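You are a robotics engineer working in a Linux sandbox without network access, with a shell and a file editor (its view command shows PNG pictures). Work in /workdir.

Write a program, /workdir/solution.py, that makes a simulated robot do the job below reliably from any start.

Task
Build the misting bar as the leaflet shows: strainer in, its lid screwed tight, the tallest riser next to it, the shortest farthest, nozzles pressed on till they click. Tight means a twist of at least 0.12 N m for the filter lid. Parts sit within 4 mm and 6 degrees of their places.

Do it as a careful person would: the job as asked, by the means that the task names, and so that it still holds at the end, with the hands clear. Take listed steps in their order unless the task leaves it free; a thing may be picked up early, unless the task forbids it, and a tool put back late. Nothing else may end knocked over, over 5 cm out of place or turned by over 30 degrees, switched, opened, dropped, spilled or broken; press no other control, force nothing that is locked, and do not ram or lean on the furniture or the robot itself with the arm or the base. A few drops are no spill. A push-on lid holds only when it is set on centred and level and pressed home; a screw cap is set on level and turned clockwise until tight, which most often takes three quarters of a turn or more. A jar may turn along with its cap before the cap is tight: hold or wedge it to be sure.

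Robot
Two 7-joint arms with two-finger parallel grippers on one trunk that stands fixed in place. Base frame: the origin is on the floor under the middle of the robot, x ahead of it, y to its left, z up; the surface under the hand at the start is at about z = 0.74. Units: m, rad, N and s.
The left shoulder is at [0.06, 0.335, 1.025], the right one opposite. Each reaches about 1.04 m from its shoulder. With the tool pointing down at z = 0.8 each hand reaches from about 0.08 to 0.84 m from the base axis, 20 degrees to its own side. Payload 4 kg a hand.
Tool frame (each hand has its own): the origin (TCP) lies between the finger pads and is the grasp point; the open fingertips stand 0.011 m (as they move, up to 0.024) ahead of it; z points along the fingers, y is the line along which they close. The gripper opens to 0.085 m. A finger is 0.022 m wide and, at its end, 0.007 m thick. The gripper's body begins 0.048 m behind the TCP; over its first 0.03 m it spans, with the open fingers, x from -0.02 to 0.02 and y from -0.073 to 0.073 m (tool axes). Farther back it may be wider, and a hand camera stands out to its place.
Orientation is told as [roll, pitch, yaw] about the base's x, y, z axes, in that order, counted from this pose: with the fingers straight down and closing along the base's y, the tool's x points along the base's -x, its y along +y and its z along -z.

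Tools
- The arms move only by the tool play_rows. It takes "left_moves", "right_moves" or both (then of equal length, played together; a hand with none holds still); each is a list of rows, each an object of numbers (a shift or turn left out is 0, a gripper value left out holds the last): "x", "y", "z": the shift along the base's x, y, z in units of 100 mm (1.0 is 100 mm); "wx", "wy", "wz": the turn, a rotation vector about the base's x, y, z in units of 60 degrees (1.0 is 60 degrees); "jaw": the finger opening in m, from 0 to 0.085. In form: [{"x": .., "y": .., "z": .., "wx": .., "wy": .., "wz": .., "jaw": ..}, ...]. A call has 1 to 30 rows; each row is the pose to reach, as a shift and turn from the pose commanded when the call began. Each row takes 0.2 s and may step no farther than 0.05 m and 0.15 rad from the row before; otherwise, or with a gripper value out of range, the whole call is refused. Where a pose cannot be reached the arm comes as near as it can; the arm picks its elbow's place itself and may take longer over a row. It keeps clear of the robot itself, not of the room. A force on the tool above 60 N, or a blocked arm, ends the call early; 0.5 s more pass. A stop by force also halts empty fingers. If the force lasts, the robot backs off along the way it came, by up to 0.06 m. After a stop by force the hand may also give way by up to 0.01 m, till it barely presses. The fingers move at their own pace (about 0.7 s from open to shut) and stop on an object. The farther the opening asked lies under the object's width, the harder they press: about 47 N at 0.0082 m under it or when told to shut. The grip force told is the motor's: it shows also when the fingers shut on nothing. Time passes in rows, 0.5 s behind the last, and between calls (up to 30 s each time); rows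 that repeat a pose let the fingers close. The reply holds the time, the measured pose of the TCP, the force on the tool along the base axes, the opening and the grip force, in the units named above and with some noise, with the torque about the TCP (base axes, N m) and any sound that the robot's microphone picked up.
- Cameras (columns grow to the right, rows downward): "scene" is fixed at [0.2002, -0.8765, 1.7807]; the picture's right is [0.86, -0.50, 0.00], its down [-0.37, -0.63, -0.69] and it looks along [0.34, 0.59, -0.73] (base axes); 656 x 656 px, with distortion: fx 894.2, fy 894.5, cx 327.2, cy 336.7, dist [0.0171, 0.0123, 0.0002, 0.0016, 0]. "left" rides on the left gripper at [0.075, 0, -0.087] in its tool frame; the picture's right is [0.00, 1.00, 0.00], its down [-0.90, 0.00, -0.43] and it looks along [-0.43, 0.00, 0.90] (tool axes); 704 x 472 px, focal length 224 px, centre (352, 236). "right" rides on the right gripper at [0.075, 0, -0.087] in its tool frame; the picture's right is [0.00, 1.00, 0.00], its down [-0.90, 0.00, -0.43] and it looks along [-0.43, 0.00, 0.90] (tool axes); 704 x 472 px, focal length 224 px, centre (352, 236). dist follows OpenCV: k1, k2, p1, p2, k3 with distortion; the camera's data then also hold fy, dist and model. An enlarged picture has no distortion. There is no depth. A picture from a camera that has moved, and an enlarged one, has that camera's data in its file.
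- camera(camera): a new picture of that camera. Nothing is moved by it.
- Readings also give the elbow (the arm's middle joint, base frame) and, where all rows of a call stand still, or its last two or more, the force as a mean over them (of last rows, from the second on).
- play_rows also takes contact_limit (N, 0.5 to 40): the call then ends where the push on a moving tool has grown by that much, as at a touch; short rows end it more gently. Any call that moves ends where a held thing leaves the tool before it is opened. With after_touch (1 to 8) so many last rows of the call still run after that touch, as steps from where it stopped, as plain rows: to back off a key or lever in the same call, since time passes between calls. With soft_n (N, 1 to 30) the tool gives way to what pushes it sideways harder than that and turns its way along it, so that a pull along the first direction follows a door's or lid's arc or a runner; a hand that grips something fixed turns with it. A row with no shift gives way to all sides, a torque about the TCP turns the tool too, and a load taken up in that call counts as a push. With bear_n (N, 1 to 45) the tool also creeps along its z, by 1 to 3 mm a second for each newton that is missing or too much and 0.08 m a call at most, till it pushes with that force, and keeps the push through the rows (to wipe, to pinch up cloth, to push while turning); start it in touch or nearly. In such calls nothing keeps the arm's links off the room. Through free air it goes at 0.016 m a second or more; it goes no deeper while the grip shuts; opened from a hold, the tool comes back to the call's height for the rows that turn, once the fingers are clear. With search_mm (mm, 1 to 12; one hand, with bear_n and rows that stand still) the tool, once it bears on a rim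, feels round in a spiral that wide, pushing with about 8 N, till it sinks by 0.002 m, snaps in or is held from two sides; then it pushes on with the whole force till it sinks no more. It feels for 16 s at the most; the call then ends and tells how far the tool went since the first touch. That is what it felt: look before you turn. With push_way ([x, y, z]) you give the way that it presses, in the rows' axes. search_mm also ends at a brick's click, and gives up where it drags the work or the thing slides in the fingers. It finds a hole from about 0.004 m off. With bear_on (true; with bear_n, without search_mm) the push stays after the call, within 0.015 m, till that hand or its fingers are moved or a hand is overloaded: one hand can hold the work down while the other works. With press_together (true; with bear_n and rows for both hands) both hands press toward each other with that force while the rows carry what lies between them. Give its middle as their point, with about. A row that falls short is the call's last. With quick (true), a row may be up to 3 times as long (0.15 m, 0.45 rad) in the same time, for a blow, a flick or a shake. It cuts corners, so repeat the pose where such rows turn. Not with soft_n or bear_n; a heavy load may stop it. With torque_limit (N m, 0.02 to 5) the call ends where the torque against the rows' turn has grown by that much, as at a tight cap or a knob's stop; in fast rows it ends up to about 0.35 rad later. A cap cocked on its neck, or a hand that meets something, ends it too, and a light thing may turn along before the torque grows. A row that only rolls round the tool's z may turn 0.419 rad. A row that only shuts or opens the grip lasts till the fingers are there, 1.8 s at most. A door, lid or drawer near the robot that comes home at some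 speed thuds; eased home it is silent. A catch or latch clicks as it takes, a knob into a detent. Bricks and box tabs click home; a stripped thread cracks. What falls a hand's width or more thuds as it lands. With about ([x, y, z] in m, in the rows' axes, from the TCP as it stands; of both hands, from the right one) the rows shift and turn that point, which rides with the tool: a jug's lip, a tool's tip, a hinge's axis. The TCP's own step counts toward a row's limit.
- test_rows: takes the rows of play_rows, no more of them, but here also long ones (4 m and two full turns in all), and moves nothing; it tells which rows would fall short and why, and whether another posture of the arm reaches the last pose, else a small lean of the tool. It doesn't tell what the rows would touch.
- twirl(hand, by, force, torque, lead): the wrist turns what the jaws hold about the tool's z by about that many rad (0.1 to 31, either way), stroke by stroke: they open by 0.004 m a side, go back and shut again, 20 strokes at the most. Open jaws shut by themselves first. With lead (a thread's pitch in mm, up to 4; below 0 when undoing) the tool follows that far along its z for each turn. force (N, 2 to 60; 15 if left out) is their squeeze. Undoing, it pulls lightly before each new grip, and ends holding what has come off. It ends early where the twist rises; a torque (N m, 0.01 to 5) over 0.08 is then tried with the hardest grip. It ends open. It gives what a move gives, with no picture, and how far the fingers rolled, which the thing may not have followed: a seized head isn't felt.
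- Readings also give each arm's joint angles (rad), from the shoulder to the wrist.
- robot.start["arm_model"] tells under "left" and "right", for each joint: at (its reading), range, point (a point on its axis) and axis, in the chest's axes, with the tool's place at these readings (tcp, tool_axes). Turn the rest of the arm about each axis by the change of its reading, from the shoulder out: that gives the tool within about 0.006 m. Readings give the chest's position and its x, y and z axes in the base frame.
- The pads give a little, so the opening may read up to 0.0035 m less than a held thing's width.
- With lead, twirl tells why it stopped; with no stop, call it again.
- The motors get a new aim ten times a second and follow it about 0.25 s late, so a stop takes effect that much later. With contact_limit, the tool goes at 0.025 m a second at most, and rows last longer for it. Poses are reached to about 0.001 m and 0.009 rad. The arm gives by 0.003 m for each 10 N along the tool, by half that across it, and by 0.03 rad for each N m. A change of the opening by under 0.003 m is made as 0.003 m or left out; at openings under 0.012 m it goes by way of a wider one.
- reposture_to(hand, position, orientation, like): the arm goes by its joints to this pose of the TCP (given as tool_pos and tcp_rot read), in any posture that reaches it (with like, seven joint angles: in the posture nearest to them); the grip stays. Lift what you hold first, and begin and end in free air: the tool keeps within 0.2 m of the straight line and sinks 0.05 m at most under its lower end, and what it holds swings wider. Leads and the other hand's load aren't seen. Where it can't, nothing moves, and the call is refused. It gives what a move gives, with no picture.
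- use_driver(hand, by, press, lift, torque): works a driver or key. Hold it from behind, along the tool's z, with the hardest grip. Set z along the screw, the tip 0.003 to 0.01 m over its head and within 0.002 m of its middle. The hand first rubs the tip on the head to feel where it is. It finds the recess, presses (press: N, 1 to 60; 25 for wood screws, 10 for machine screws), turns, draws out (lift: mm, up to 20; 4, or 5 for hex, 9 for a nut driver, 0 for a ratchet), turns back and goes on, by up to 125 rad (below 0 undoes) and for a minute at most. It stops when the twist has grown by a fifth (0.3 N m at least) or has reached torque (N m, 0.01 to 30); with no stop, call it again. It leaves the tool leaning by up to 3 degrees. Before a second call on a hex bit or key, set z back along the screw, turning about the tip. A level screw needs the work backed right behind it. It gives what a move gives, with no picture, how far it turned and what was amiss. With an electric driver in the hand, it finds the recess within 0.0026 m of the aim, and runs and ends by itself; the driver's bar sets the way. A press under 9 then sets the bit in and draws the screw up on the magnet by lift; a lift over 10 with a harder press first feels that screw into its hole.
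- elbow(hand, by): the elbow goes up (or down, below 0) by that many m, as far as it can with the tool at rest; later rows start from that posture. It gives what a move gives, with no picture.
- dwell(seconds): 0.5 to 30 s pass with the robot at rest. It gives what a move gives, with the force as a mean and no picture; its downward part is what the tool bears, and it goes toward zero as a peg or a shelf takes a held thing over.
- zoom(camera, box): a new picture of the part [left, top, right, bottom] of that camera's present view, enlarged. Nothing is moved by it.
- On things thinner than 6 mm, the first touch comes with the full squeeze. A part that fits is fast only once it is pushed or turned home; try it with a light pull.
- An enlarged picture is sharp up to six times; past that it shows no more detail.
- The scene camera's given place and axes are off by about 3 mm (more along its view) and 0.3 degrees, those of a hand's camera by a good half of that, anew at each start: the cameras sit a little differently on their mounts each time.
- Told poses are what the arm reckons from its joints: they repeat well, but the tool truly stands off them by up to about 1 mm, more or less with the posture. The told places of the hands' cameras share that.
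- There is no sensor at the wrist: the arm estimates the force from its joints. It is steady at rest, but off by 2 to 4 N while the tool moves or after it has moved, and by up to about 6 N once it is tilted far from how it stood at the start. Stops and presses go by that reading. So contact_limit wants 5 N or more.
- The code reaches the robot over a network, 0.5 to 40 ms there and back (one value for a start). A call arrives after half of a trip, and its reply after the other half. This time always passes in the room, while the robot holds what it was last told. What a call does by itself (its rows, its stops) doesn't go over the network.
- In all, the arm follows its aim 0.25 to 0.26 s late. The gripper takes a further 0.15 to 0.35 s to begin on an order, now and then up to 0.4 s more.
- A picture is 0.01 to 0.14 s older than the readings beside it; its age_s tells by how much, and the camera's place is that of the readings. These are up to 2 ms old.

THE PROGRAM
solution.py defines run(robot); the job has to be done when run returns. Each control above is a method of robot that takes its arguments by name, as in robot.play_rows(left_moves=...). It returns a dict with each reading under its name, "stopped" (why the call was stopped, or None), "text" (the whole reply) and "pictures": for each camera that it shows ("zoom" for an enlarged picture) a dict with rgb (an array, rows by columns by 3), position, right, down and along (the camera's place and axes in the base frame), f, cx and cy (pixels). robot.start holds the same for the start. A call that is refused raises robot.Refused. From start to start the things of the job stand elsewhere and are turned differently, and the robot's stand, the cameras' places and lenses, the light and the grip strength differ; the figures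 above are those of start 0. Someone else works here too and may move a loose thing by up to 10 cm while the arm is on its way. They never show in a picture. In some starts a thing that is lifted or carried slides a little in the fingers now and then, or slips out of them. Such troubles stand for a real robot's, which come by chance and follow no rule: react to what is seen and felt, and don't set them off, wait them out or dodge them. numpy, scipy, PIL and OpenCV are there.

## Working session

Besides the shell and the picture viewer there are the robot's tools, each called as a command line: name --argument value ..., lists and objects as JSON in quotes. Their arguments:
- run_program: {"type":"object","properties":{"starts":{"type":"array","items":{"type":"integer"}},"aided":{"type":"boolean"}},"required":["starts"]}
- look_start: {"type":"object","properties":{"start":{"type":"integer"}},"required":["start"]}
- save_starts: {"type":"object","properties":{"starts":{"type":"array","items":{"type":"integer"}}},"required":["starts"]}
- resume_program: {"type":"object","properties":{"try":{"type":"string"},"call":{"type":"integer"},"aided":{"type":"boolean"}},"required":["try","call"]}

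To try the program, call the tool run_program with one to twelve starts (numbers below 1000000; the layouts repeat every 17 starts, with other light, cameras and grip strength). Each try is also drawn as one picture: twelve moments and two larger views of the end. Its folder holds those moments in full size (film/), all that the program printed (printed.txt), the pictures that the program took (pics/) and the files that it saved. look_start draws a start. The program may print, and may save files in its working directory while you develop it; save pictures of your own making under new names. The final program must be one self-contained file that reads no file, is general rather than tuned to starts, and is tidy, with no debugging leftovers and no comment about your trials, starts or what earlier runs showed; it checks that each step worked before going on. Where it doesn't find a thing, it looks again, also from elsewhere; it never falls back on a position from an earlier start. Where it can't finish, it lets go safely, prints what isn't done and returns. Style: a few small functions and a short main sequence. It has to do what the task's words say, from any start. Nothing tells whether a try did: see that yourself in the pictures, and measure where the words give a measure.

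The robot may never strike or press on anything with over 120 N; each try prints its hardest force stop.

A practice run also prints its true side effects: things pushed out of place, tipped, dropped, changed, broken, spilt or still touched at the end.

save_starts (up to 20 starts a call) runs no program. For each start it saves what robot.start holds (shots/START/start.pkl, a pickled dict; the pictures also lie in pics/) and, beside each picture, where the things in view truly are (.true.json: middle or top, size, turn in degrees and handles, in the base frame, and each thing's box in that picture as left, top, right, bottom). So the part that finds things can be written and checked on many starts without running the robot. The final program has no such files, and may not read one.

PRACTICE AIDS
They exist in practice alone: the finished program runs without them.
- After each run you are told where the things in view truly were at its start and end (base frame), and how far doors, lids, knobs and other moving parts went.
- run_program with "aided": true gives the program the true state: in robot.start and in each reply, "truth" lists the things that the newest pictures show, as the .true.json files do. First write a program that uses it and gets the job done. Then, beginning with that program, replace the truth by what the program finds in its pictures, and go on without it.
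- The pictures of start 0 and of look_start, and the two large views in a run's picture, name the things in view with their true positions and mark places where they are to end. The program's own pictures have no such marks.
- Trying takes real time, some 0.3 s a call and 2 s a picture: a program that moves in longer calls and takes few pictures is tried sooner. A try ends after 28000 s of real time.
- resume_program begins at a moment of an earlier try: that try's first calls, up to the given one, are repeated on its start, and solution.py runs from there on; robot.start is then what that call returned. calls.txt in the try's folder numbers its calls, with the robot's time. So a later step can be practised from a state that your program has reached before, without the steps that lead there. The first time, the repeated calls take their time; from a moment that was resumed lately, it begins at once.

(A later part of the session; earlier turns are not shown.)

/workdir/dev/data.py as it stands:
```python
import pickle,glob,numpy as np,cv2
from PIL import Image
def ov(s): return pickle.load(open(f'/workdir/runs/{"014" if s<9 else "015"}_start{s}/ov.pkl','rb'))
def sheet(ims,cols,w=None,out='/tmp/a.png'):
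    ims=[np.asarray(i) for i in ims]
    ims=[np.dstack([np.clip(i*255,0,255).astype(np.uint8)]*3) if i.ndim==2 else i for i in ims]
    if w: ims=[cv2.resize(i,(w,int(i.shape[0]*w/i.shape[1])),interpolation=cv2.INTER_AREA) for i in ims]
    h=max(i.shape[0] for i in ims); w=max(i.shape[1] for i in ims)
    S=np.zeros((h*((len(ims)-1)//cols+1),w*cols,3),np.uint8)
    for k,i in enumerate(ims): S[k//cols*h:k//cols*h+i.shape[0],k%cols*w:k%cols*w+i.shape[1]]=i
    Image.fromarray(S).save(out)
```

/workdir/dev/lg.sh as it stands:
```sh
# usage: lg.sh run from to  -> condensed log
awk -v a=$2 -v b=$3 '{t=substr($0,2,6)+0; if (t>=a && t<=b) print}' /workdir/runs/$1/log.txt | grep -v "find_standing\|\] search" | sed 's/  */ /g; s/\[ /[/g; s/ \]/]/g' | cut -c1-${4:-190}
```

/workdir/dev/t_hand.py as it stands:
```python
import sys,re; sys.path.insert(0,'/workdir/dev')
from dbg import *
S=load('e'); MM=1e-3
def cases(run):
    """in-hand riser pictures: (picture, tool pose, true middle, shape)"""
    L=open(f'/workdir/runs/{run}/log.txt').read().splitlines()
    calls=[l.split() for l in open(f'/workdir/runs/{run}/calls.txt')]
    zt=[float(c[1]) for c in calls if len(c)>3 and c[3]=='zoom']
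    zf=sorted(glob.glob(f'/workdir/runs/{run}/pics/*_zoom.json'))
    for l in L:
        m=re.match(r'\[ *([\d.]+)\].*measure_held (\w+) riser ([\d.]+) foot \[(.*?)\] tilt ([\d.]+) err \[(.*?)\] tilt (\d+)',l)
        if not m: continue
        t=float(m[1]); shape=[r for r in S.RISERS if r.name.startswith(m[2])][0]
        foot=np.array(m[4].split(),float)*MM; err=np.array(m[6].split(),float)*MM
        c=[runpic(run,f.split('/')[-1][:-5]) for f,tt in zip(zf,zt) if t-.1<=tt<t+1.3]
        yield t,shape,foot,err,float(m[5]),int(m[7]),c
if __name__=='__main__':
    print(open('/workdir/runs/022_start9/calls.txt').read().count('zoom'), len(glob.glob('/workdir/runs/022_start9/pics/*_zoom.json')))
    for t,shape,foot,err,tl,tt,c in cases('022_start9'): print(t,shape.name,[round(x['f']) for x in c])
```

run_program --starts '[2,11,14,9]' --aided true

```text
start 2: the program ran to its end; ended at 702 s after 483 calls; force stops 0; side effects: none; picture: runs/025_start2/film.png
truly, at the start (base frame, m): strainer middle [0.579, 0.22, 0.778], turned -58.0 degrees; tall riser middle [0.68, -0.117, 0.827], turned -90.0 degrees; medium riser middle [0.74, -0.117, 0.812], turned -90.0 degrees; short riser middle [0.62, -0.117, 0.797], turned -90.0 degrees; filter lid middle [0.73, 0.333, 0.769], turned -90.0 degrees; mist nozzle middle [0.658, -0.154, 0.762], turned -103.0 degrees; mist nozzle middle [0.712, -0.157, 0.762], turned -5.0 degrees; mist nozzle middle [0.766, -0.165, 0.762], turned 120.0 degrees; mist manifold middle [0.68, 0.099, 0.789], turned -90.0 degrees; green potting board middle [0.67, 0.098, 0.76], turned -90.0 degrees
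truly, at the end (base frame, m): tall riser middle [0.681, 0.114, 0.86], turned -67.0 degrees; medium riser middle [0.681, 0.049, 0.845], turned -79.0 degrees; short riser middle [0.681, -0.016, 0.83], turned -77.0 degrees; filter lid middle [0.681, 0.194, 0.829], turned -98.0 degrees; mist nozzle middle [0.681, -0.016, 0.873], turned -13.0 degrees; mist nozzle middle [0.681, 0.049, 0.903], turned -142.0 degrees; mist nozzle middle [0.681, 0.114, 0.933], turned -100.0 degrees
Trying again: the right arm stopped: stopped in row 7 (right hand): the held thing left the tool; the commanded pose is now the measured one
solution.py:532: RuntimeWarning: Mean of empty slice
  coloured = all(np.nanmean(picture.sample(picture.colours[band[0]], inside[None])) > 0.3
The misting bar is built.

start 11: the program ran to its end; ended at 1544 s after 1192 calls; force stops 0; side effects: none; picture: runs/025_start11/film.png
truly, at the start (base frame, m): strainer middle [0.65, 0.249, 0.778], turned -175.0 degrees; tall riser middle [0.68, -0.217, 0.827], turned -90.0 degrees; medium riser middle [0.74, -0.217, 0.812], turned -90.0 degrees; short riser middle [0.62, -0.217, 0.797], turned -90.0 degrees; filter lid middle [0.782, 0.293, 0.769], turned -69.0 degrees; mist nozzle middle [0.637, -0.274, 0.762], turned -51.0 degrees; mist nozzle middle [0.629, -0.379, 0.751], turned -144.0 degrees; mist nozzle middle [0.732, -0.343, 0.75], turned -83.0 degrees; mist manifold middle [0.68, 0.0, 0.789], turned -90.0 degrees
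truly, at the end (base frame, m): tall riser middle [0.681, 0.014, 0.86], turned -73.0 degrees; medium riser middle [0.681, -0.051, 0.845], turned -78.0 degrees; short riser middle [0.682, -0.116, 0.83], turned -82.0 degrees; filter lid middle [0.681, 0.094, 0.829], turned -87.0 degrees; mist nozzle middle [0.681, 0.014, 0.933], turned 103.0 degrees; mist nozzle middle [0.685, 0.114, 0.86], turned -28.0 degrees; mist nozzle middle [0.681, -0.051, 0.903], turned 109.0 degrees
Trying again: the right arm stopped: stopped in row 7 (right hand): the held thing left the tool; the commanded pose is now the measured one
Trying again: the right arm stopped: stopped in row 4 (right hand): the held thing left the tool; the commanded pose is now the measured one
Trying again: the tall riser is not where it was
Trying again: the tall riser is not where it was
Trying again: the right arm stopped: stopped in row 19 (right hand): the held thing left the tool; the commanded pose is now the measured one
Trying again: the right arm stopped: stopped in row 7 (right hand): the held thing left the tool; the commanded pose is now the measured one
Trying again: the tall riser is not where it was
Trying again: the right arm stopped: stopped in row 4 (right hand): the held thing left the tool; the commanded pose is now the measured one
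Trying again: no nozzle is in sight
Trying again: no nozzle is in sight
Trying again: no nozzle is in sight
Trying again: no nozzle is in sight
Trying again: no nozzle is in sight
Trying again: no nozzle is in sight
Trying again: no nozzle is in sight
Trying again: no nozzle is in sight
Giving up: 8 tries have failed
Not done: nozzle on the short riser

start 14: the program ran to its end; ended at 747 s after 503 calls; force stops 0; side effects: none; picture: runs/025_start14/film.png
truly, at the start (base frame, m): strainer middle [0.454, 0.253, 0.754], turned -97.0 degrees; tall riser middle [0.63, -0.167, 0.827], turned -90.0 degrees; medium riser middle [0.69, -0.167, 0.812], turned -90.0 degrees; short riser middle [0.57, -0.167, 0.797], turned -90.0 degrees; filter lid middle [0.687, 0.302, 0.769], turned -23.0 degrees; mist nozzle middle [0.567, -0.207, 0.762], turned -23.0 degrees; mist nozzle middle [0.71, -0.299, 0.751], turned 100.0 degrees; mist nozzle middle [0.79, -0.217, 0.751], turned -153.0 degrees; mist manifold middle [0.63, 0.05, 0.789], turned -90.0 degrees; green potting board middle [0.62, 0.048, 0.76], turned -90.0 degrees
truly, at the end (base frame, m): tall riser middle [0.63, 0.063, 0.86], turned -64.0 degrees; medium riser middle [0.63, -0.002, 0.845], turned -73.0 degrees; short riser middle [0.631, -0.067, 0.83], turned -67.0 degrees; filter lid middle [0.63, 0.143, 0.829], turned -40.0 degrees; mist nozzle middle [0.63, -0.002, 0.903], turned -112.0 degrees; mist nozzle middle [0.631, -0.067, 0.873], turned -18.0 degrees; mist nozzle middle [0.63, 0.063, 0.933], turned -20.0 degrees
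Trying again: the tall riser is not to be seen in its seat
Trying again: the nozzle is not to be seen in its seat
The misting bar is built.

start 9: the program ran to its end; ended at 665 s after 482 calls; force stops 0; side effects: none; picture: runs/025_start9/film.png
truly, at the start (base frame, m): strainer middle [0.585, 0.156, 0.778], turned -29.0 degrees; tall riser middle [0.68, -0.217, 0.827], turned -90.0 degrees; medium riser middle [0.74, -0.217, 0.812], turned -90.0 degrees; short riser middle [0.62, -0.217, 0.797], turned -90.0 degrees; filter lid middle [0.705, 0.337, 0.767], turned 166.0 degrees; mist nozzle middle [0.56, -0.229, 0.763], turned 105.0 degrees; mist nozzle middle [0.69, -0.292, 0.766], turned -90.0 degrees; mist nozzle middle [0.771, -0.309, 0.763], turned -11.0 degrees; mist manifold middle [0.68, 0.0, 0.789], turned -90.0 degrees; green potting board middle [0.67, -0.002, 0.76], turned -90.0 degrees
truly, at the end (base frame, m): tall riser middle [0.682, 0.014, 0.86], turned -70.0 degrees; medium riser middle [0.682, -0.051, 0.845], turned -82.0 degrees; short riser middle [0.682, -0.116, 0.83], turned -81.0 degrees; filter lid middle [0.681, 0.094, 0.829], turned 127.0 degrees; mist nozzle middle [0.682, 0.014, 0.933], turned 169.0 degrees; mist nozzle middle [0.682, -0.051, 0.903], turned -76.0 degrees; mist nozzle middle [0.682, -0.116, 0.873], turned -65.0 degrees
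Trying again: the right arm stopped: stopped in row 12 (right hand): the held thing left the tool; the commanded pose is now the measured one
The misting bar is built.
```

```bash
cd /workdir; grep -n "left the tool\|took\|>>\|set_down\|install\|sits" runs/025_start11/log.txt | sed 's/  */ /g; s/stopped in row/row/; s/; the commanded pose is now the measured one//' | cut -c1-230 | head -70
```

```text
14:[ 16.5] install strainer in the bowl
21:[ 43.3] took True left p [648. 250.1 852. ] q 0.20 0.72 0.12 1.49 -0.14 0.73 0.15 F [ 0.3 0. -0.5] gap 28.8 gf 20.3 elb [ 333. 280. 1341.] opening 44.6 tool tilt 12 beta 12
28:[ 60.5] sits strainer in the bowl True 0.73 [682.6 93. 788.7] err [ 2.4 -0. -0.3] tilt 0
29:[ 60.5] install lid on the bowl
35:[ 80.1] took True left p [777.3 294.2 817.8] q 0.13 0.91 0.14 1.29 -0.18 0.51 0.10 F [-0.7 0.8 -1.5] gap 50.4 gf 24.8 elb [ 391. 294. 1282.] opening 66.6 tool tilt 25 beta 25
42:[ 93.5] sits lid on the bowl True 0.76 [682.7 93.2 822. ] err [2.7 0.2 0.8] tilt 0
52:[ 227.1] install tall riser in its port
62:[ 254.0] took True right p [ 671.4 -217.6 925.2] q 0.29 0.57 0.20 1.58 -0.28 0.57 0.29 F [-2.3 1.1 -0.7] gap 14.7 gf 43.1 elb [ 282. -269. 1377.] opening 30.9 tool tilt 25 beta 25
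70:[ 273.9] sits tall riser in its port True 0.74 [679.7 14.6 793.4] err [-1.5 1.3 4.4] tilt 0
71:[ 273.9] install medium riser in its port
80:[ 294.9] took True right p [ 732. -215.7 894.7] q 0.32 0.74 0.26 1.39 -0.27 0.61 0.15 F [-0.4 -0.7 -1.8] gap 14.7 gf 43.0 elb [ 331. -245. 1335.] opening 30.8 tool tilt 25 beta 25
88:[ 316.0] sits medium riser in its port True 0.68 [678.6 -50.3 793.2] err [-2.3 0.6 4.2] tilt 0
89:[ 316.0] install short riser in its port
97:[ 335.5] took True right p [ 616.9 -215.3 867.9] q 0.35 0.65 0.26 1.58 -0.26 0.73 0.24 F [-2.3 0.7 0. ] gap 14.7 gf 43.1 elb [ 302. -246. 1359.] opening 30.8 tool tilt 12 beta 12
105:[ 353.5] sits short riser in its port True 0.76 [ 680.2 -115.1 793.1] err [-1.8 0.8 4.1] tilt 0
106:[ 353.5] install nozzle on the tall riser
113:[ 373.5] took True right p [ 626. -375.5 809.6] q 0.20 0.89 0.54 1.37 -0.49 1.02 -0.49 F [-0.4 1.1 -1. ] gap 20.4 gf 43.0 elb [ 383. -271. 1288.] opening 35.9 tool tilt 0 beta 90
114:[ 377.4] act play_rows row 7 (right hand): the held thing left the tool right p [ 539.8 -278.9 843.2] q 0.43 0.67 0.52 1.69 -0.41 0.89 -0.45 F [0.5 1.6 0.7] gap 0.0 gf 31.7 elb [ 303. -225. 1352.] 
115:[ 377.4] >> Trying again: the right arm stopped: row 7 (right hand): the held thing left the tool
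117:[ 384.3] sits nozzle on the tall riser False 0.16 [688.1 21.5 918.9] err [ 50. 295.5 170.9] tilt 90
118:[ 393.0] sits nozzle on the tall riser False 0.25 [681.4 15.1 918.3] err [ 43.3 288.9 170.3] tilt 90
120:[ 400.5] sits short riser in its port True 0.74 [ 681.9 -113.8 791. ] err [-0.1 2.3 2. ] tilt 0
122:[ 400.5] sits medium riser in its port True 0.70 [681.8 -47.8 791.8] err [0.6 3. 2.8] tilt 0
124:[ 400.5] sits tall riser in its port True 0.76 [682.2 16.7 793.1] err [-0.2 2.2 4.1] tilt 0
126:[ 409.9] sits lid on the bowl True 0.60 [682.3 94.3 812.3] err [1.5 0.2 0.1] tilt 0
127:[ 409.9] install nozzle on the tall riser
134:[ 431.4] act play_rows row 4 (right hand): the held thing left the tool right p [ 480.5 -226.3 792.9] q 0.55 0.68 0.46 1.90 -0.46 0.67 -0.63 F [ 1. 1.6 -0.5] gap 0.0 gf 32.9 elb [ 289. -196. 1351.] 
135:[ 431.4] >> Trying again: the right arm stopped: row 4 (right hand): the held thing left the tool
137:[ 439.1] sits short riser in its port True 0.72 [ 681.8 -113.7 790.9] err [-0.2 2.4 1.9] tilt 0
139:[ 439.1] sits medium riser in its port True 0.72 [681.7 -47.9 792. ] err [0.4 2.9 3. ] tilt 0
141:[ 439.1] sits tall riser in its port True 0.75 [682.2 16.9 793.2] err [-0.2 2.4 4.2] tilt 0
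143:[ 448.7] sits lid on the bowl True 0.60 [682.1 94.3 812.2] err [1.3 0.1 0. ] tilt 0
144:[ 448.7] install nozzle on the tall riser
151:[ 471.2] took True right p [ 482.8 -222.7 809.3] q 0.69 0.69 0.66 1.88 -0.59 0.77 -0.52 F [-0.9 1.4 0. ] gap 19.9 gf 43.1 elb [ 274. -162. 1346.] opening 35.8 tool tilt 0 beta 90
155:[ 482.6] >> Trying again: the tall riser is not where it was
156:[ 482.6] set_down right
160:[ 509.6] sits nozzle on the tall riser False 0.17 [678. 13.1 919.5] err [ 39.8 287.2 171.5] tilt 90
161:[ 517.1] sits nozzle on the tall riser False 0.25 [683.6 9.2 919. ] err [ 45.6 282.9 171. ] tilt 90
163:[ 524.6] sits short riser in its port True 0.73 [ 682.2 -113.8 791. ] err [0.1 2.2 2. ] tilt 0
165:[ 524.6] sits medium riser in its port True 0.71 [681.7 -48.2 792.1] err [0.5 2.6 3.1] tilt 0
167:[ 524.6] sits tall riser in its port True 0.76 [682.4 16.6 793.2] err [-0. 2.2 4.2] tilt 0
169:[ 533.8] sits lid on the bowl True 0.60 [682.5 94.3 812.4] err [1.6 0.1 0.2] tilt 0
170:[ 533.8] install nozzle on the tall riser
177:[ 555.6] took True right p [ 491.1 -323.8 809.3] q 0.28 0.63 0.39 1.89 -0.36 0.70 0.31 F [-1.2 0.7 -1.8] gap 20.4 gf 43.1 elb [ 303. -266. 1362.] opening 35.9 tool tilt 0 beta 90
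182:[ 563.8] >> Trying again: the tall riser is not where it was
183:[ 563.8] set_down right
186:[ 585.0] sits nozzle on the tall riser False 0.16 [685.2 11.5 918.8] err [ 47.2 285.6 170.8] tilt 90
187:[ 592.5] sits nozzle on the tall riser False 0.25 [681.6 15.1 918.5] err [ 43.4 289.1 170.5] tilt 90
189:[ 600.0] sits short riser in its port True 0.73 [ 682. -113.8 790.9] err [-0. 2.3 1.9] tilt 0
191:[ 600.0] sits medium riser in its port True 0.73 [681.6 -48.5 792. ] err [0.5 2.5 3. ] tilt 0
193:[ 600.0] sits tall riser in its port True 0.77 [682.5 16.7 793. ] err [-0. 2.3 4. ] tilt 0
195:[ 609.2] sits lid on the bowl True 0.60 [682.4 94.3 812.3] err [1.5 0.2 0.1] tilt 0
196:[ 609.2] install nozzle on the tall riser
203:[ 634.9] took True right p [ 492.7 -321. 810.7] q 0.15 0.61 0.19 1.88 -0.18 0.67 0.15 F [-0.2 1.8 -1.8] gap 19.9 gf 43.2 elb [ 301. -299. 1368.] opening 35.9 tool tilt 0 beta 90
204:[ 646.4] act play_rows row 19 (right hand): the held thing left the tool right p [567.8 94.5 976. ] q 0.76 0.99 -0.45 1.93 2.37 1.65 -2.69 F [-2. 2.5 0.4] gap 0.0 gf 34.6 elb [ 318. -93. 1257.] : thud
206:[ 646.4] >> Trying again: the right arm stopped: row 19 (right hand): the held thing left the tool
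210:[ 663.6] sits nozzle on the tall riser False 0.18 [682.7 24.1 918.9] err [ -2.4 -90. 72.9] tilt 0
211:[ 671.3] sits nozzle on the tall riser False 0.23 [683.6 9. 919.1] err [ -1.5 -105.1 73.1] tilt 0
213:[ 678.9] sits short riser in its port True 0.72 [ 681.9 -113.6 791. ] err [-0.1 2.4 2. ] tilt 0
215:[ 678.9] sits medium riser in its port True 0.71 [681.6 -48.1 791.9] err [0.5 2.8 2.9] tilt 0
217:[ 678.9] sits tall riser in its port True 0.75 [682.4 16.9 793.1] err [-0.1 2.5 4.1] tilt 0
219:[ 688.0] sits lid on the bowl True 0.60 [682.6 94. 812.3] err [ 1.7 -0.2 0.1] tilt 0
220:[ 688.0] install nozzle on the tall riser
229:[ 715.5] took True right p [ 641. -272.5 821.8] q 0.41 0.92 0.63 1.30 -0.56 1.10 -2.19 F [-1. 2.2 -0.2] gap 19.9 gf 43.0 elb [ 371. -201. 1277.] opening 35.9 tool tilt 0 beta 90
230:[ 719.5] act play_rows row 7 (right hand): the held thing left the tool right p [ 539.7 -192.7 855.2] q 0.60 0.69 0.53 1.61 -0.40 0.96 -1.84 F [-0.7 1.4 -0.3] gap 0.0 gf 34.6 elb [ 285. -183. 1348.] 
231:[ 719.5] >> Trying again: the right arm stopped: row 7 (right hand): the held thing left the tool
233:[ 728.1] sits nozzle on the tall riser False 0.15 [679.5 17.3 918.3] err [ -5.3 -96.7 72.3] tilt 0
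234:[ 735.8] sits nozzle on the tall riser False 0.23 [683.6 8.6 918.9] err [ -1.4 -105.5 72.9] tilt 0
236:[ 743.4] sits short riser in its port True 0.73 [ 682. -113.8 791. ] err [-0.1 2.2 2. ] tilt 0
238:[ 743.4] sits medium riser in its port True 0.73 [681.8 -48. 791.8] err [0.6 2.8 2.8] tilt 0
```

View /workdir/runs/025_start11/film.png

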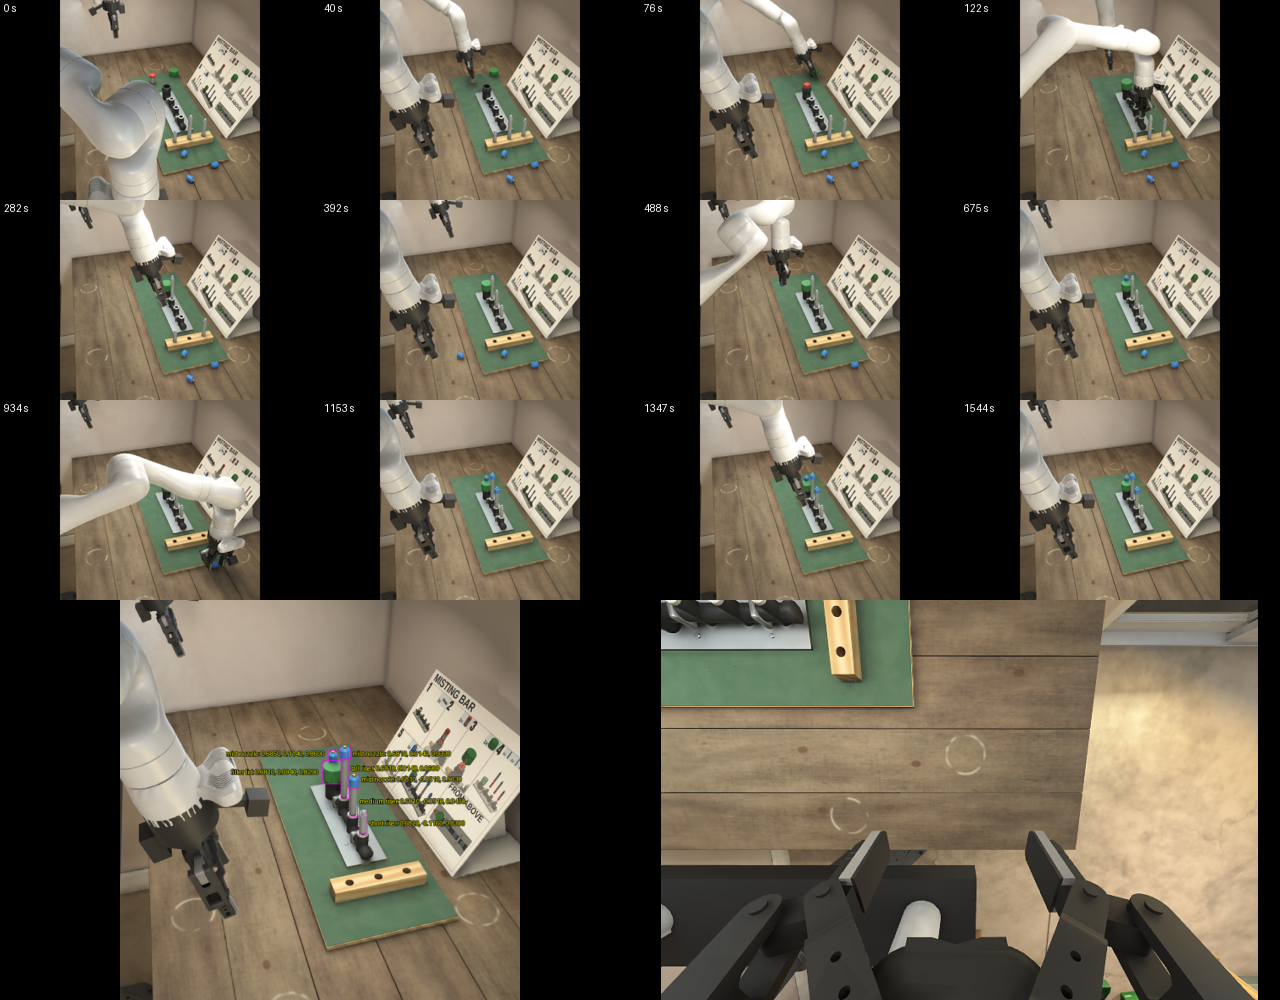

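```bash
cd /workdir; sh dev/lg.sh 025_start11 353 380; sh dev/lg.sh 025_start11 409 432;  sh dev/lg.sh 025_start11 448 510; sh dev/lg.sh 025_start11 533 570; grep -h "left the tool" -B3 runs/025_start2/log.txt runs/025_start9/log.txt | sed 's/  */ /g' | cut -c1-250; ls runs/025_start11/pics | wc -l; ls runs/025_start11/film
```

```text
[353.5] sits short riser in its port True 0.76 [680.2 -115.1 793.1] err [-1.8 0.8 4.1] tilt 0
[353.5] install nozzle on the tall riser
[358.2] fit#63 look_at nozzle 0.70 foot [746.4 -340.9 749.9] tilt 90.0 err [0.5 0.7 -0.1] tilt 90
[358.2] fit#64 look_at nozzle 0.73 foot [620.3 -367. 749.9] tilt 90.0 err [-0.5 0.7 -1.1] tilt 90
[358.2] fit#65 look_at nozzle 0.79 foot [648.7 -263.1 761.9] tilt 90.0 err [-0. 2. -0.1] tilt 90
[366.5] fit#66 look_at nozzle 0.78 foot [621.7 -368.7 756.7] tilt 90.0 err [1. -1. 5.7] tilt 90
[370.5] feel short 1.2 lat [-0.9 0.2] F [-0.8 1. 0.1] 
[373.5] took True right p [626. -375.5 809.6] q 0.20 0.89 0.54 1.37 -0.49 1.02 -0.49 F [-0.4 1.1 -1.] gap 20.4 gf 43.0 elb [383. -271. 1288.] opening 35.9 tool tilt 0 beta 90
[377.4] act play_rows stopped in row 7 (right hand): the held thing left the tool; the commanded pose is now the measured one right p [539.8 -278.9 843.2] q 0.43 0.67 0.52 1.69 -0.41 0.89 -0
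[377.4] >> Trying again: the right arm stopped: stopped in row 7 (right hand): the held thing left the tool; the commanded pose is now the measured one
[380.0] confirm nozzle on the tall riser
[409.9] sits lid on the bowl True 0.60 [682.3 94.3 812.3] err [1.5 0.2 0.1] tilt 0
[409.9] install nozzle on the tall riser
[417.5] fit#73 look_at nozzle 0.68 foot [746.1 -340.9 749.9] tilt 90.0 err [0.1 0.9 -0.1] tilt 90
[417.5] fit#74 look_at nozzle 0.71 foot [471.7 -215.9 749.9] tilt 90.0 err [-1.7 2.9 -1.1] tilt 88
[417.5] fit#75 look_at nozzle 0.79 foot [648.5 -263. 761.9] tilt 90.0 err [-0.2 2.1 -0.1] tilt 90
[425.0] fit#76 look_at nozzle 0.76 foot [474.7 -219.1 756.7] tilt 90.0 err [1.4 -0.2 5.7] tilt 88
[429.0] feel short 0.8 lat [-0.5 -0.5] F [-0.2 1.8 0.4] 
[431.4] act play_rows stopped in row 4 (right hand): the held thing left the tool; the commanded pose is now the measured one right p [480.5 -226.3 792.9] q 0.55 0.68 0.46 1.90 -0.46 0.67 -0
[431.4] >> Trying again: the right arm stopped: stopped in row 4 (right hand): the held thing left the tool; the commanded pose is now the measured one
[448.7] sits lid on the bowl True 0.60 [682.1 94.3 812.2] err [1.3 0.1 0.] tilt 0
[448.7] install nozzle on the tall riser
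[456.1] fit#81 look_at nozzle 0.67 foot [746.5 -339.2 749.9] tilt 90.0 err [0.6 2.5 -0.1] tilt 90
[456.1] fit#82 look_at nozzle 0.67 foot [648.7 -261.2 761.9] tilt 90.0 err [-0.2 4. -0.1] tilt 90
[456.1] fit#83 look_at nozzle 0.64 foot [473.8 -211.5 749.9] tilt 90.0 err [-1.9 5.1 -1.1] tilt 89
[464.2] fit#84 look_at nozzle 0.74 foot [476.6 -217.1 756.3] tilt 90.0 err [1.1 -0.4 5.3] tilt 89
[468.1] feel short 0.5 lat [0.3 0.4] F [-0.6 2.1 -0.2] 
[471.2] took True right p [482.8 -222.7 809.3] q 0.69 0.69 0.66 1.88 -0.59 0.77 -0.52 F [-0.9 1.4 0.] gap 19.9 gf 43.1 elb [274. -162. 1346.] opening 35.8 tool tilt 0 beta 90
[482.6] fit#85 measure_held nozzle 0.78 foot [585.8 108. 966.8] tilt 1.8 err [-5.6 0.2 1.8] tilt 1
[482.6] presented heading 10 right p [567.7 103.6 974.8] q 0.76 1.02 -0.47 1.90 2.39 1.68 -2.67 F [-2.3 2.7 -1.5] gap 19.9 gf 42.7 elb [323. -89. 1247.]
[482.6] fit#86 insert tall riser 0.28 foot [675.1 17.2 790.7] tilt 0.1 err [-6.9 3.3 1.7] tilt 0
[482.6] >> Trying again: the tall riser is not where it was
[482.6] set_down right
[497.1] feel short 9.4 lat [0.3 0.2] F [-2.3 2.1 1.8] stop
[499.8] confirm nozzle on the tall riser
[508.0] act reposture_to None right p [550.2 -260.3 1049.9] q 0.39 0.27 0.30 1.57 -0.06 1.06 -0.09 F [0.5 2.8 -1.2] gap 30.9 gf 0.0 elb [169. -291. 1429.] 
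[509.6] sits nozzle on the tall riser False 0.17 [678. 13.1 919.5] err [39.8 287.2 171.5] tilt 90
[533.8] sits lid on the bowl True 0.60 [682.5 94.3 812.4] err [1.6 0.1 0.2] tilt 0
[533.8] install nozzle on the tall riser
[541.2] fit#93 look_at nozzle 0.68 foot [480.1 -321.9 749.9] tilt 90.0 err [-1.9 3. -1.1] tilt 87
[541.2] fit#94 look_at nozzle 0.64 foot [746.5 -339.1 749.9] tilt 90.0 err [0.6 2.5 -0.1] tilt 90
[541.2] fit#95 look_at nozzle 0.65 foot [648.7 -261.2 761.9] tilt 90.0 err [-0.1 3.9 -0.1] tilt 90
[548.8] fit#96 look_at nozzle 0.74 foot [482.8 -323.8 756.9] tilt 90.0 err [0.8 1.2 5.9] tilt 87
[552.8] feel short 0.7 lat [-0. -0.3] F [0. 1.7 0.1] 
[555.6] took True right p [491.1 -323.8 809.3] q 0.28 0.63 0.39 1.89 -0.36 0.70 0.31 F [-1.2 0.7 -1.8] gap 20.4 gf 43.1 elb [303. -266. 1362.] opening 35.9 tool tilt 0 beta 90
[563.8] elbow right p [698.3 -115.8 975.4] q -0.77 1.81 -1.63 1.85 -0.35 -0.23 2.15 F [-2.1 3.9 -1.5] gap 19.9 gf 42.1 elb [347. -624. 932.]
[563.8] fit#97 measure_held nozzle 0.75 foot [708.6 -99.8 966.3] tilt 1.3 err [-5.1 -2.6 1.3] tilt 2
[563.8] presented heading 50 right p [698.3 -115.8 975.4] q -0.77 1.81 -1.63 1.85 -0.35 -0.23 2.15 F [-2.1 3.9 -1.5] gap 19.9 gf 42.1 elb [347. -624. 932.]
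[563.8] fit#98 insert tall riser 0.34 foot [677.2 15.2 791.4] tilt 0.0 err [-4.9 1.2 2.4] tilt 0
[563.8] >> Trying again: the tall riser is not where it was
[563.8] set_down right
[ 563.0] feel short 1.0 lat [-0.9 0. ] F [0.9 0.7 0.9] 
[ 566.1] took True right p [ 659.3 -155.4 823.3] q 0.42 0.96 0.32 1.08 -0.29 1.14 1.20 F [ 1.2 -0.4 -1.5] gap 19.6 gf 40.4 elb [ 377. -194. 1265.] opening 35.9 tool tilt 0 beta -90
[ 566.1] set_down right
[ 568.0] act play_rows stopped in row 7 (right hand): the held thing left the tool; the commanded pose is now the measured one right p [ 551.3 -148.3 833.5] q 0.47 0.72 0.20 1.54 -0.17 0.89 1.62 F [ 2.3 -0.2 -1.5] gap 0.0 gf 32.7 elb [ 312. -209. 134
[ 568.0] >> Trying again: the right arm stopped: stopped in row 7 (right hand): the held thing left the tool; the commanded pose is now the measured one
--
[ 513.2] fit#85 look_at nozzle 0.68 foot [ 774.3 -319.1 767.5] tilt 90.0 err [1.6 3.9 4.5] tilt 86
[ 517.2] feel short 0.7 lat [ 0.2 -0.6] F [ 0.4 -0.3 2.5] 
[ 520.2] took True right p [ 773.7 -311.1 820.9] q 0.02 1.12 -0.04 0.71 0.06 1.21 1.44 F [ 0.5 -1.2 0.7] gap 20.4 gf 41.6 elb [ 438. -329. 1209.] opening 35.7 tool tilt 6 beta 90
[ 527.0] act play_rows stopped in row 12 (right hand): the held thing left the tool; the commanded pose is now the measured one right p [ 698.6 -256.9 914.7] q 0.11 0.85 0.06 0.97 -0.12 1.26 0.85 F [ 0.1 -1.2 1.4] gap 0.0 gf 33.1 elb [ 376. -301. 130
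stopped in row 12 (righ
[ 527.0] >> Trying again: the right arm stopped: stopped in row 12 (right hand): the held thing left the tool; the commanded pose is now the measured one
876
00_0s.png
01_40s.png
02_76s.png
03_122s.png
04_282s.png
05_392s.png
06_488s.png
07_675s.png
08_934s.png
09_1153s.png
10_1347s.png
11_1544s.png
```

```bash
cd /workdir; grep -h "insert tall\|insert med\|insert short\|insert port\|insert bowl\|insert strainer" runs/025_start*/log.txt | sed 's/  */ /g' | cut -c1-120; grep -h ">>" -B6 runs/025_start14/log.txt | sed 's/  */ /g' | cut -c1-220; cat dev/sheet.py dev/dbg.py
```

```text
[ 46.0] fit#16 insert bowl 0.87 foot [681.7 92.9 787.3] tilt 0.0 
[ 47.4] fit#17 insert bowl 0.76 foot [681.8 92.9 786.3] tilt 0.1 
[ 83.7] fit#24 insert strainer 0.81 foot [682.2 92.9 789.8] tilt 0.0 err [ 2.2 -0.1 0.8] tilt 0
[ 85.2] fit#25 insert strainer 0.47 foot [681.8 93. 795.2] tilt 0.1 err [1.8 0. 6.2] tilt 0
[ 257.2] fit#38 insert port 0.79 foot [679.1 14.8 792.7] tilt 0.0 
[ 260.0] fit#39 insert port 0.57 foot [679.8 15. 788.1] tilt 0.0 
[ 297.9] fit#49 insert port 0.76 foot [679.3 -50. 793.2] tilt 0.1 
[ 300.5] fit#50 insert port 0.74 foot [679.6 -49.9 791.8] tilt 0.1 
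[ 337.5] fit#59 insert port 0.86 foot [ 680.3 -114.8 793.7] tilt 0.0 
[ 339.9] fit#60 insert port 0.71 foot [ 680.3 -114.7 792.8] tilt 0.1 
[ 482.6] fit#86 insert tall riser 0.28 foot [675.1 17.2 790.7] tilt 0.1 err [-6.9 3.3 1.7] tilt 0
[ 563.8] fit#98 insert tall riser 0.34 foot [677.2 15.2 791.4] tilt 0.0 err [-4.9 1.2 2.4] tilt 0
[ 781.7] fit#130 insert tall riser 0.29 foot [676.9 16. 790.3] tilt 0.1 err [-5.1 2.1 1.3] tilt 0
[ 858.2] fit#140 insert tall riser 0.73 foot [676.7 15.1 789.9] tilt 0.1 err [-5.4 1. 0.9] tilt 0
[ 860.2] fit#141 insert tall riser 0.71 foot [677.7 15.1 789.3] tilt 0.3 err [-4.5 0.7 0.3] tilt 0
[1016.5] fit#163 insert medium riser 0.76 foot [676.4 -49.1 789.5] tilt 0.0 err [-4.6 1.9 0.5] tilt 0
[1018.2] fit#164 insert medium riser 0.74 foot [677.1 -49.5 789.2] tilt 0.0 err [-3.9 1.5 0.2] tilt 0
[ 56.8] fit#19 insert bowl 0.79 foot [632.2 142.5 790.6] tilt 0.0 
[ 58.6] fit#20 insert bowl 0.64 foot [631. 142.1 791.5] tilt 0.1 
[ 113.3] fit#31 insert strainer 0.79 foot [631.5 141.1 790. ] tilt 0.0 err [ 1.5 -1.9 1. ] tilt 0
[ 114.6] fit#32 insert strainer 0.79 foot [631.5 141.1 790. ] tilt 0.0 err [ 1.5 -1.9 1. ] tilt 0
[ 286.6] fit#45 insert port 0.83 foot [628. 65.2 791.3] tilt 0.1 
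[ 289.2] fit#46 insert port 0.60 foot [628.6 65.9 786.1] tilt 0.1 
[ 344.6] fit#58 insert port 0.87 foot [629.4 0.5 792. ] tilt 0.0 
[ 347.4] fit#59 insert port 0.83 foot [629.5 0.6 790.8] tilt 0.0 
[ 384.4] fit#68 insert port 0.89 foot [629.8 -64.1 791.2] tilt 0.0 
[ 386.8] fit#69 insert port 0.87 foot [629.8 -64.1 790.5] tilt 0.1 
[ 440.9] fit#77 insert tall riser 0.81 foot [626.3 64. 789.4] tilt 0.0 err [-3.7 1. 0.4] tilt 0
[ 443.1] fit#78 insert tall riser 0.62 foot [627.8 63.6 788.5] tilt 0.1 err [-2.1 0.5 -0.5] tilt 0
[ 539.3] fit#89 insert medium riser 0.80 foot [626.1 -3.9 791.8] tilt 0.3 err [-3.7 -2. 2.8] tilt 0
[ 541.2] fit#90 insert medium riser 0.67 foot [625.9 -3.5 791.4] tilt 0.3 err [-3.8 -1.6 2.4] tilt 0
[ 641.8] fit#99 insert short riser 0.81 foot [628.3 -69.2 790.3] tilt 0.1 err [-2.6 -2.2 1.3] tilt 0
[ 643.7] fit#100 insert short riser 0.79 foot [628.3 -68.9 790.1] tilt 0.3 err [-2.6 -2. 1.1] tilt 0
[ 46.4] fit#16 insert bowl 0.83 foot [681.8 193.1 788.4] tilt 0.0 
[ 48.0] fit#17 insert bowl 0.78 foot [681.8 193.1 788.2] tilt 0.1 
[ 84.3] fit#26 insert strainer 0.80 foot [681.2 193.4 790.5] tilt 0.0 err [2.2 0.4 1.5] tilt 0
[ 85.7] fit#27 insert strainer 0.79 foot [681.2 193.4 790.6] tilt 0.0 err [2.2 0.4 1.6] tilt 0
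[ 266.1] fit#40 insert port 0.83 foot [682.9 114.7 792.2] tilt 0.1 
[ 268.9] fit#41 insert port 0.72 foot [683.4 115. 789.4] tilt 0.1 
[ 309.1] fit#51 insert port 0.80 foot [683. 49.2 792.2] tilt 0.1 
[ 311.6] fit#52 insert port 0.67 foot [683.7 49.5 788.5] tilt 0.1 
[ 351.1] fit#61 insert port 0.79 foot [683. -15.7 792.3] tilt 0.1 
[ 353.6] fit#62 insert port 0.66 foot [683.3 -15.6 791.1] tilt 0.1 
[ 406.2] fit#70 insert tall riser 0.79 foot [680.1 111.2 793. ] tilt 0.2 err [-1.2 -2.9 4. ] tilt 0
[ 408.2] fit#71 insert tall riser 0.74 foot [680.4 111.9 792.6] tilt 0.2 err [-0.9 -2.1 3.6] tilt 0
[ 507.8] fit#82 insert medium riser 0.79 foot [680.2 47. 792.4] tilt 0.2 err [-1. -2.1 3.4] tilt 0
[ 509.7] fit#83 insert medium riser 0.77 foot [680.4 47.7 792. ] tilt 0.4 err [-0.9 -1.5 3. ] tilt 0
[ 631.6] fit#97 insert short riser 0.78 foot [679.9 -16.8 793.2] tilt 0.0 err [-1.2 -0.8 4.2] tilt 0
[ 633.7] fit#98 insert short riser 0.81 foot [680.4 -16.9 793. ] tilt 0.1 err [-0.7 -1. 4. ] tilt 0
[ 43.8] fit#15 insert bowl 0.86 foot [678.8 93.4 788.1] tilt 0.0 
[ 45.2] fit#16 insert bowl 0.73 foot [678.8 93.4 788.1] tilt 0.0 
[ 81.4] fit#24 insert strainer 0.79 foot [678.5 93.8 789.9] tilt 0.0 err [-1.5 0.8 0.9] tilt 0
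[ 82.8] fit#25 insert strainer 0.79 foot [678.5 93.8 789.9] tilt 0.0 err [-1.5 0.8 0.9] tilt 0
[ 270.1] fit#39 insert port 0.81 foot [683.1 13.2 792. ] tilt 0.0 
[ 272.6] fit#40 insert port 0.62 foot [683.9 13.7 787. ] tilt 0.1 
[ 309.8] fit#50 insert port 0.78 foot [682.6 -51.9 792.4] tilt 0.0 
[ 312.4] fit#51 insert port 0.71 foot [683.2 -51.8 789.7] tilt 0.1 
[ 347.9] fit#60 insert port 0.87 foot [ 683.6 -116.8 792.4] tilt 0.0 
[ 350.2] fit#61 insert port 0.88 foot [ 683.7 -116.8 791.5] tilt 0.0 
[ 393.0] fit#69 insert tall riser 0.78 foot [679.5 12.9 790.9] tilt 0.1 err [-1.5 -1.2 1.9] tilt 0
[ 395.1] fit#70 insert tall riser 0.58 foot [680.6 12.5 790. ] tilt 0.2 err [-0.6 -1.7 1. ] tilt 0
[ 445.2] fit#78 insert medium riser 0.80 foot [684.1 -51.5 791.6] tilt 0.2 err [ 1.9 -0.7 2.6] tilt 0
[ 446.5] fit#79 insert medium riser 0.72 foot [684. -51.2 790.1] tilt 0.3 err [ 1.8 -0.4 1.1] tilt 0
[ 600.2] fit#95 insert short riser 0.73 foot [ 681.7 -118.1 791.2] tilt 0.1 err [-0.3 -2.2 2.2] tilt 0
[ 602.0] fit#96 insert short riser 0.75 foot [ 681.9 -116.9 790.4] tilt 0.1 err [-0.1 -1. 1.4] tilt 0
[ 286.6] fit#45 insert port 0.83 foot [628. 65.2 791.3] tilt 0.1 
[ 289.2] fit#46 insert port 0.60 foot [628.6 65.9 786.1] tilt 0.1 
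[ 289.2] fit#47 measure_held tall riser 0.82 foot [627.7 65.2 849.3] tilt 0.4 err [-1.4 1.7 1.3] tilt 1
[ 296.6] lowered depth 24.5 lat [ 0.7 -0.1] F [1.2 0.1 4.2] k 1.000
[ 299.5] pushed [624.4 59.8 920.9] F [-1.7 -1.8 11.8] from -0.4 click False 0.0/7 0.0/8 0.0/9 -0.2/12
[ 303.6] sits tall riser in its port False 0.45 [629.9 64.5 791. ] err [-2. 1.8 2. ] tilt 1
[ 303.6] >> Trying again: the tall riser is not to be seen in its seat
--
[ 664.7] pushed [630.7 -85.9 869.6] F [ 0.8 -2.9 27.9] from -0.5 click False 0.1/7 0.3/10 1.7/10 2.1/14 2.4/15 2.5/19 2.9/20 3.4/22 3.6/25 4.2/28
[ 665.6] elbow right p [630.7 -85.9 870.4] q -0.61 1.87 -1.42 1.18 -0.07 1.02 1.93 F [1.7 0. 1.5] gap 20.7 gf 41.1 elb [ 384. -571. 906.]
[ 665.6] fit#103 measure_held nozzle 0.86 foot [628.3 -70.9 864.6] tilt 0.3 err [-2.6 -4. 1.6] tilt 1
[ 667.0] elbow right p [630.8 -86.1 870. ] q -0.61 1.87 -1.42 1.18 -0.06 1.02 1.93 F [ 1.8 -0.3 0.4] gap 31.5 gf 0.0 elb [ 384. -571. 906.]
[ 668.5] elbow right p [ 631.7 -136.5 864.2] q -0.68 1.87 -1.40 1.13 -0.06 1.13 1.93 F [-0.4 -0.4 -1.2] gap 31.5 gf 0.1 elb [ 368. -592. 908.]
[ 668.5] sits nozzle on the short riser False 0.44 [628.6 -74.9 864. ] err [-2.2 -7.8 1. ] tilt 1
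[ 668.5] >> Trying again: the nozzle is not to be seen in its seat
--
[ 732.1] confirm nozzle on the medium riser
[ 732.1] sits nozzle on the medium riser True 0.73 [631. -2.1 893.9] err [ 1. -0.2 4.9] tilt 0
[ 732.1] confirm nozzle on the tall riser
[ 732.1] sits nozzle on the tall riser True 0.63 [631.2 65.8 921.2] err [1.2 2.9 2.2] tilt 0
[ 732.1] confirm lid on the bowl
[ 742.9] sits lid on the bowl True 0.61 [632. 142.8 813.2] err [ 2.4 -0.5 1. ] tilt 0
[ 747.0] >> The misting bar is built.
import sys,glob
from PIL import Image
def sheet(files,out='/tmp/a.png',cols=3,w=520):
    ims=[Image.open(f).convert('RGB') for f in files]
    ims=[i.resize((w,int(i.height*w/i.width))) for i in ims]
    rows=[ims[i:i+cols] for i in range(0,len(ims),cols)]
    H=sum(max(i.height for i in r) for r in rows); W=Image.new('RGB',(w*min(cols,len(ims)),H)); y=0
    for r in rows:
        for k,i in enumerate(r): W.paste(i,(k*w,y))
        y+=max(i.height for i in r)
    W.save(out)
if __name__=='__main__':
    sheet(sys.argv[3:],cols=int(sys.argv[1]),w=int(sys.argv[2]))
import sys,pickle,glob,json,time,numpy as np,cv2
from PIL import Image
sys.path.insert(0,'/workdir/dev')
from data import ov,sheet
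np.set_printoptions(precision=3,suppress=True,linewidth=200)
def load(upto='z'):
    import types
    m=types.ModuleType('sol'); sys.modules['sol']=m
    exec(compile(''.join(open(f).read() for f in sorted(glob.glob('/workdir/src/*.py')) if f.split('/')[-1][0]<=upto),'sol','exec'),m.__dict__)
    return m
def overlay(S,pic,parts,crop=None,k=1,size=None):
    im=pic.rgb.astype(np.uint8).copy()
    if k!=1: im=cv2.resize(im,None,fx=k,fy=k,interpolation=cv2.INTER_CUBIC)
    U=[]
    for p in parts:
        u=pic.project(S.outline(p,pic)[0])*k; U.append(u)
        for a in u: cv2.circle(im,(int(a[0]),int(a[1])),1,(255,255,0),-1)
    if crop:
        u=np.vstack(U); c=(u.min(0)+u.max(0))/2; h=(u.max(0)-u.min(0)).max()/2*crop
        im=cv2.getRectSubPix(im,(int(2*h),int(2*h)),(float(c[0]),float(c[1])))
    if size: im=cv2.resize(im,(size,int(size*im.shape[0]/im.shape[1])),interpolation=cv2.INTER_AREA)
    return im
def label(im,t): cv2.putText(im,t,(2,12),0,.42,(255,255,255),1,cv2.LINE_AA); return im
def runpic(run,name):
    d=json.load(open(f'/workdir/runs/{run}/pics/{name}.json')); d['rgb']=np.array(Image.open(f'/workdir/runs/{run}/pics/{name}.png').convert('RGB')); return d
```

```bash
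cd /workdir; python3 dev/sheet.py 4 300 runs/025_start11/f086* runs/025_start11/f098* runs/025_start11/f130* runs/025_start11/f140* runs/025_start14/f048* runs/025_start14/f104* runs/025_start11/f025* runs/025_start14/f046*; ls runs/025_start11/pics | sed -n '250,275p'; grep -n "48[12]\.\|563\." runs/025_start11/calls.txt | head -20
```

```text
1189_zoom.png
1194_right.json
1194_right.png
1197_right.json
1197_right.png
1198_zoom.json
1198_zoom.png
1199_zoom.json
1199_zoom.png
1202_right.json
1202_right.png
1206_right.json
1206_right.png
1207_zoom.json
1207_zoom.png
1208_zoom.json
1208_zoom.png
1214_left.json
1214_left.png
1217_left.json
1217_left.png
1218_zoom.json
1218_zoom.png
1219_zoom.json
1219_zoom.png
1222_left.json
324:324 482.6 s play_rows
325:325 482.6 s zoom
326:326 482.7 s zoom
380:380 563.8 s play_rows
381:381 563.8 s zoom
382:382 563.9 s zoom
1137:1137 1482.1 s play_rows
1138:1138 1482.1 s test_rows
```

View /tmp/a.png

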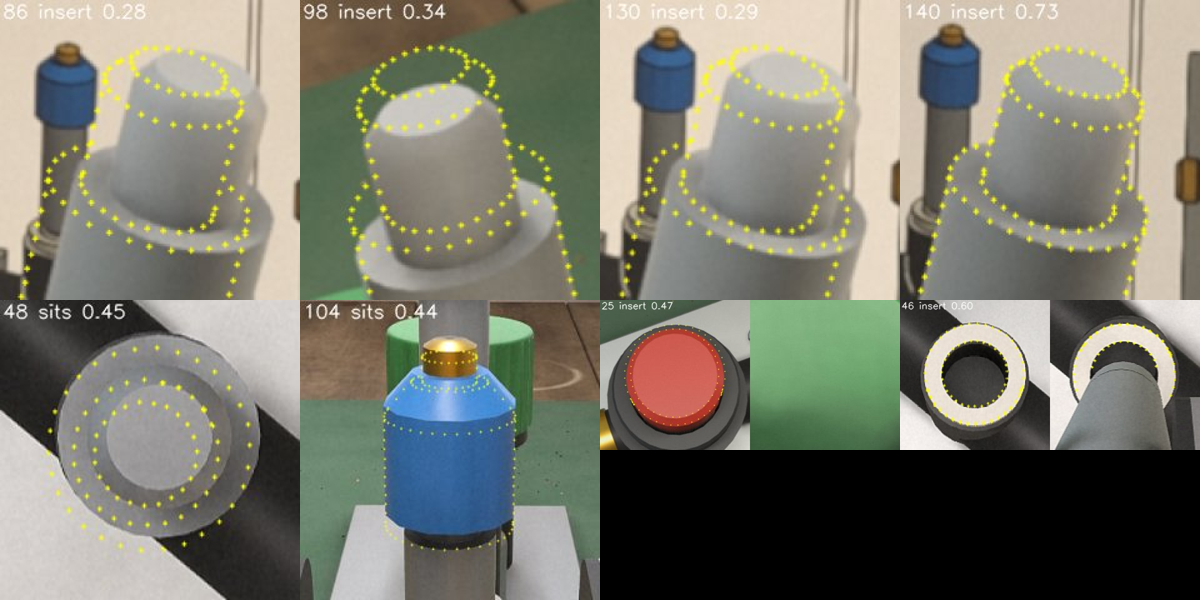

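```bash
cd /workdir; cat dev/t_hand2.py dev/t_stand.py; ls runs/*/cases.pkl; du -sh runs; df -h /workdir | tail -1
```

```text
import sys; sys.path.insert(0,'/workdir/dev')
from t_hand import *
from dataclasses import replace
ims=[]
for run in ('022_start9','022_start0','022_start1','022_start5'):
  for t,shape,foot,err,tl,tt,c in cases(run):
    if not c: continue
    d=min(c,key=lambda x:x['f']); p=S.Picture(d)
    cam=S.Pose(p.eye,p.axes.T)
    mount=S.Pose(np.array([.075,0,-.087]),np.array([[0,1,0],[-.9,0,-.4359],[-.4359,0,.9]]).T)
    tool=cam@mount.inverse(); out=[]
    sl=min((0,12,25),key=lambda s:abs(s-np.degrees(S.angle(tool.R[:,2],-S.Z))))
    g=S.side_grip(S.Part(shape,0*S.Z,S.Z),shape.grips[0],sl,0)
    load=S.Part(shape,0*S.Z,S.Z).moved(g.inverse()).moved(tool)
    pivot=tool.place([0,0,.012]); step=min(.15,5*MM/np.linalg.norm(load.foot-pivot))
    lats=(0,1.5,-1.5)
    for reach,loose in ((2*MM,S.FREE),(1.3*MM,S.FREE),(1.5*MM,(MM,MM,MM,.01))):
        t0=time.time()
        guesses=[load.shifted(sl*MM*load.axis+la*MM*tool.R[:,1]).turned(S.turn(k*step*tool.R[:,1]),pivot) for la in lats for sl in (0,-4,4,-8,-12) for k in (0,1,-1,2,-2,3,-3)]
        f=S.locate(guesses,[p],loose,.02,reach); out.append(f"{f.score:.2f} d{(tool.R.T@(f.foot-load.foot)*1e3).round(1)} a{np.degrees(S.angle(f.axis,load.axis)):.1f}")
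    print(run[-1],t,shape.name[:2],*out,sep=' | ')
import sys; sys.path.insert(0,'/workdir/dev')
from dbg import *
S=load('c')
class FA:
    def __init__(s,c): s.c=c; s.p=S.Picture(c); s.eye=s.p.eye
    def zoom(s,parts):
        pts=np.vstack([p.surface(p.hidden) for p in parts]); best=s.p
        for z in s.c['zooms']:
            p=S.Picture(z)
            if 'riser' in z['truth']['name'] and np.linalg.norm(np.array(z['truth']['centre'])[:2]-parts[0].foot[:2])<.02: best=p
        return best
for s in range(17):
    o=ov(s); B=S.Bench([S.Picture(o['left']),S.Picture(o['right'])]); A=FA(o['right']); out=[]
    for k,f in enumerate(B.stands):
        true=[S.RISERS[2],S.RISERS[0],S.RISERS[1]][k]
        out.append(''.join(f'{p.shape.name[:2]} {p.score:.2f}' for p in B.find_standing(A,S.RISERS,f))+' wrong:'+''.join(f'{p.shape.name[:2]} {p.score:.2f}' for p in B.find_standing(A,[r for r in S.RISERS if r is not true],f)))
    print(s,' | '.join(out),flush=True)
runs/023_start11/cases.pkl
runs/023_start14/cases.pkl
runs/023_start2/cases.pkl
runs/023_start8/cases.pkl
runs/024_start11/cases.pkl
runs/024_start14/cases.pkl
runs/024_start2/cases.pkl
runs/024_start9/cases.pkl
runs/025_start11/cases.pkl
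runs/025_start14/cases.pkl
runs/025_start2/cases.pkl
runs/025_start9/cases.pkl
2.3G	runs
/dev/vda        252G  3.7G   78G   5% /
```

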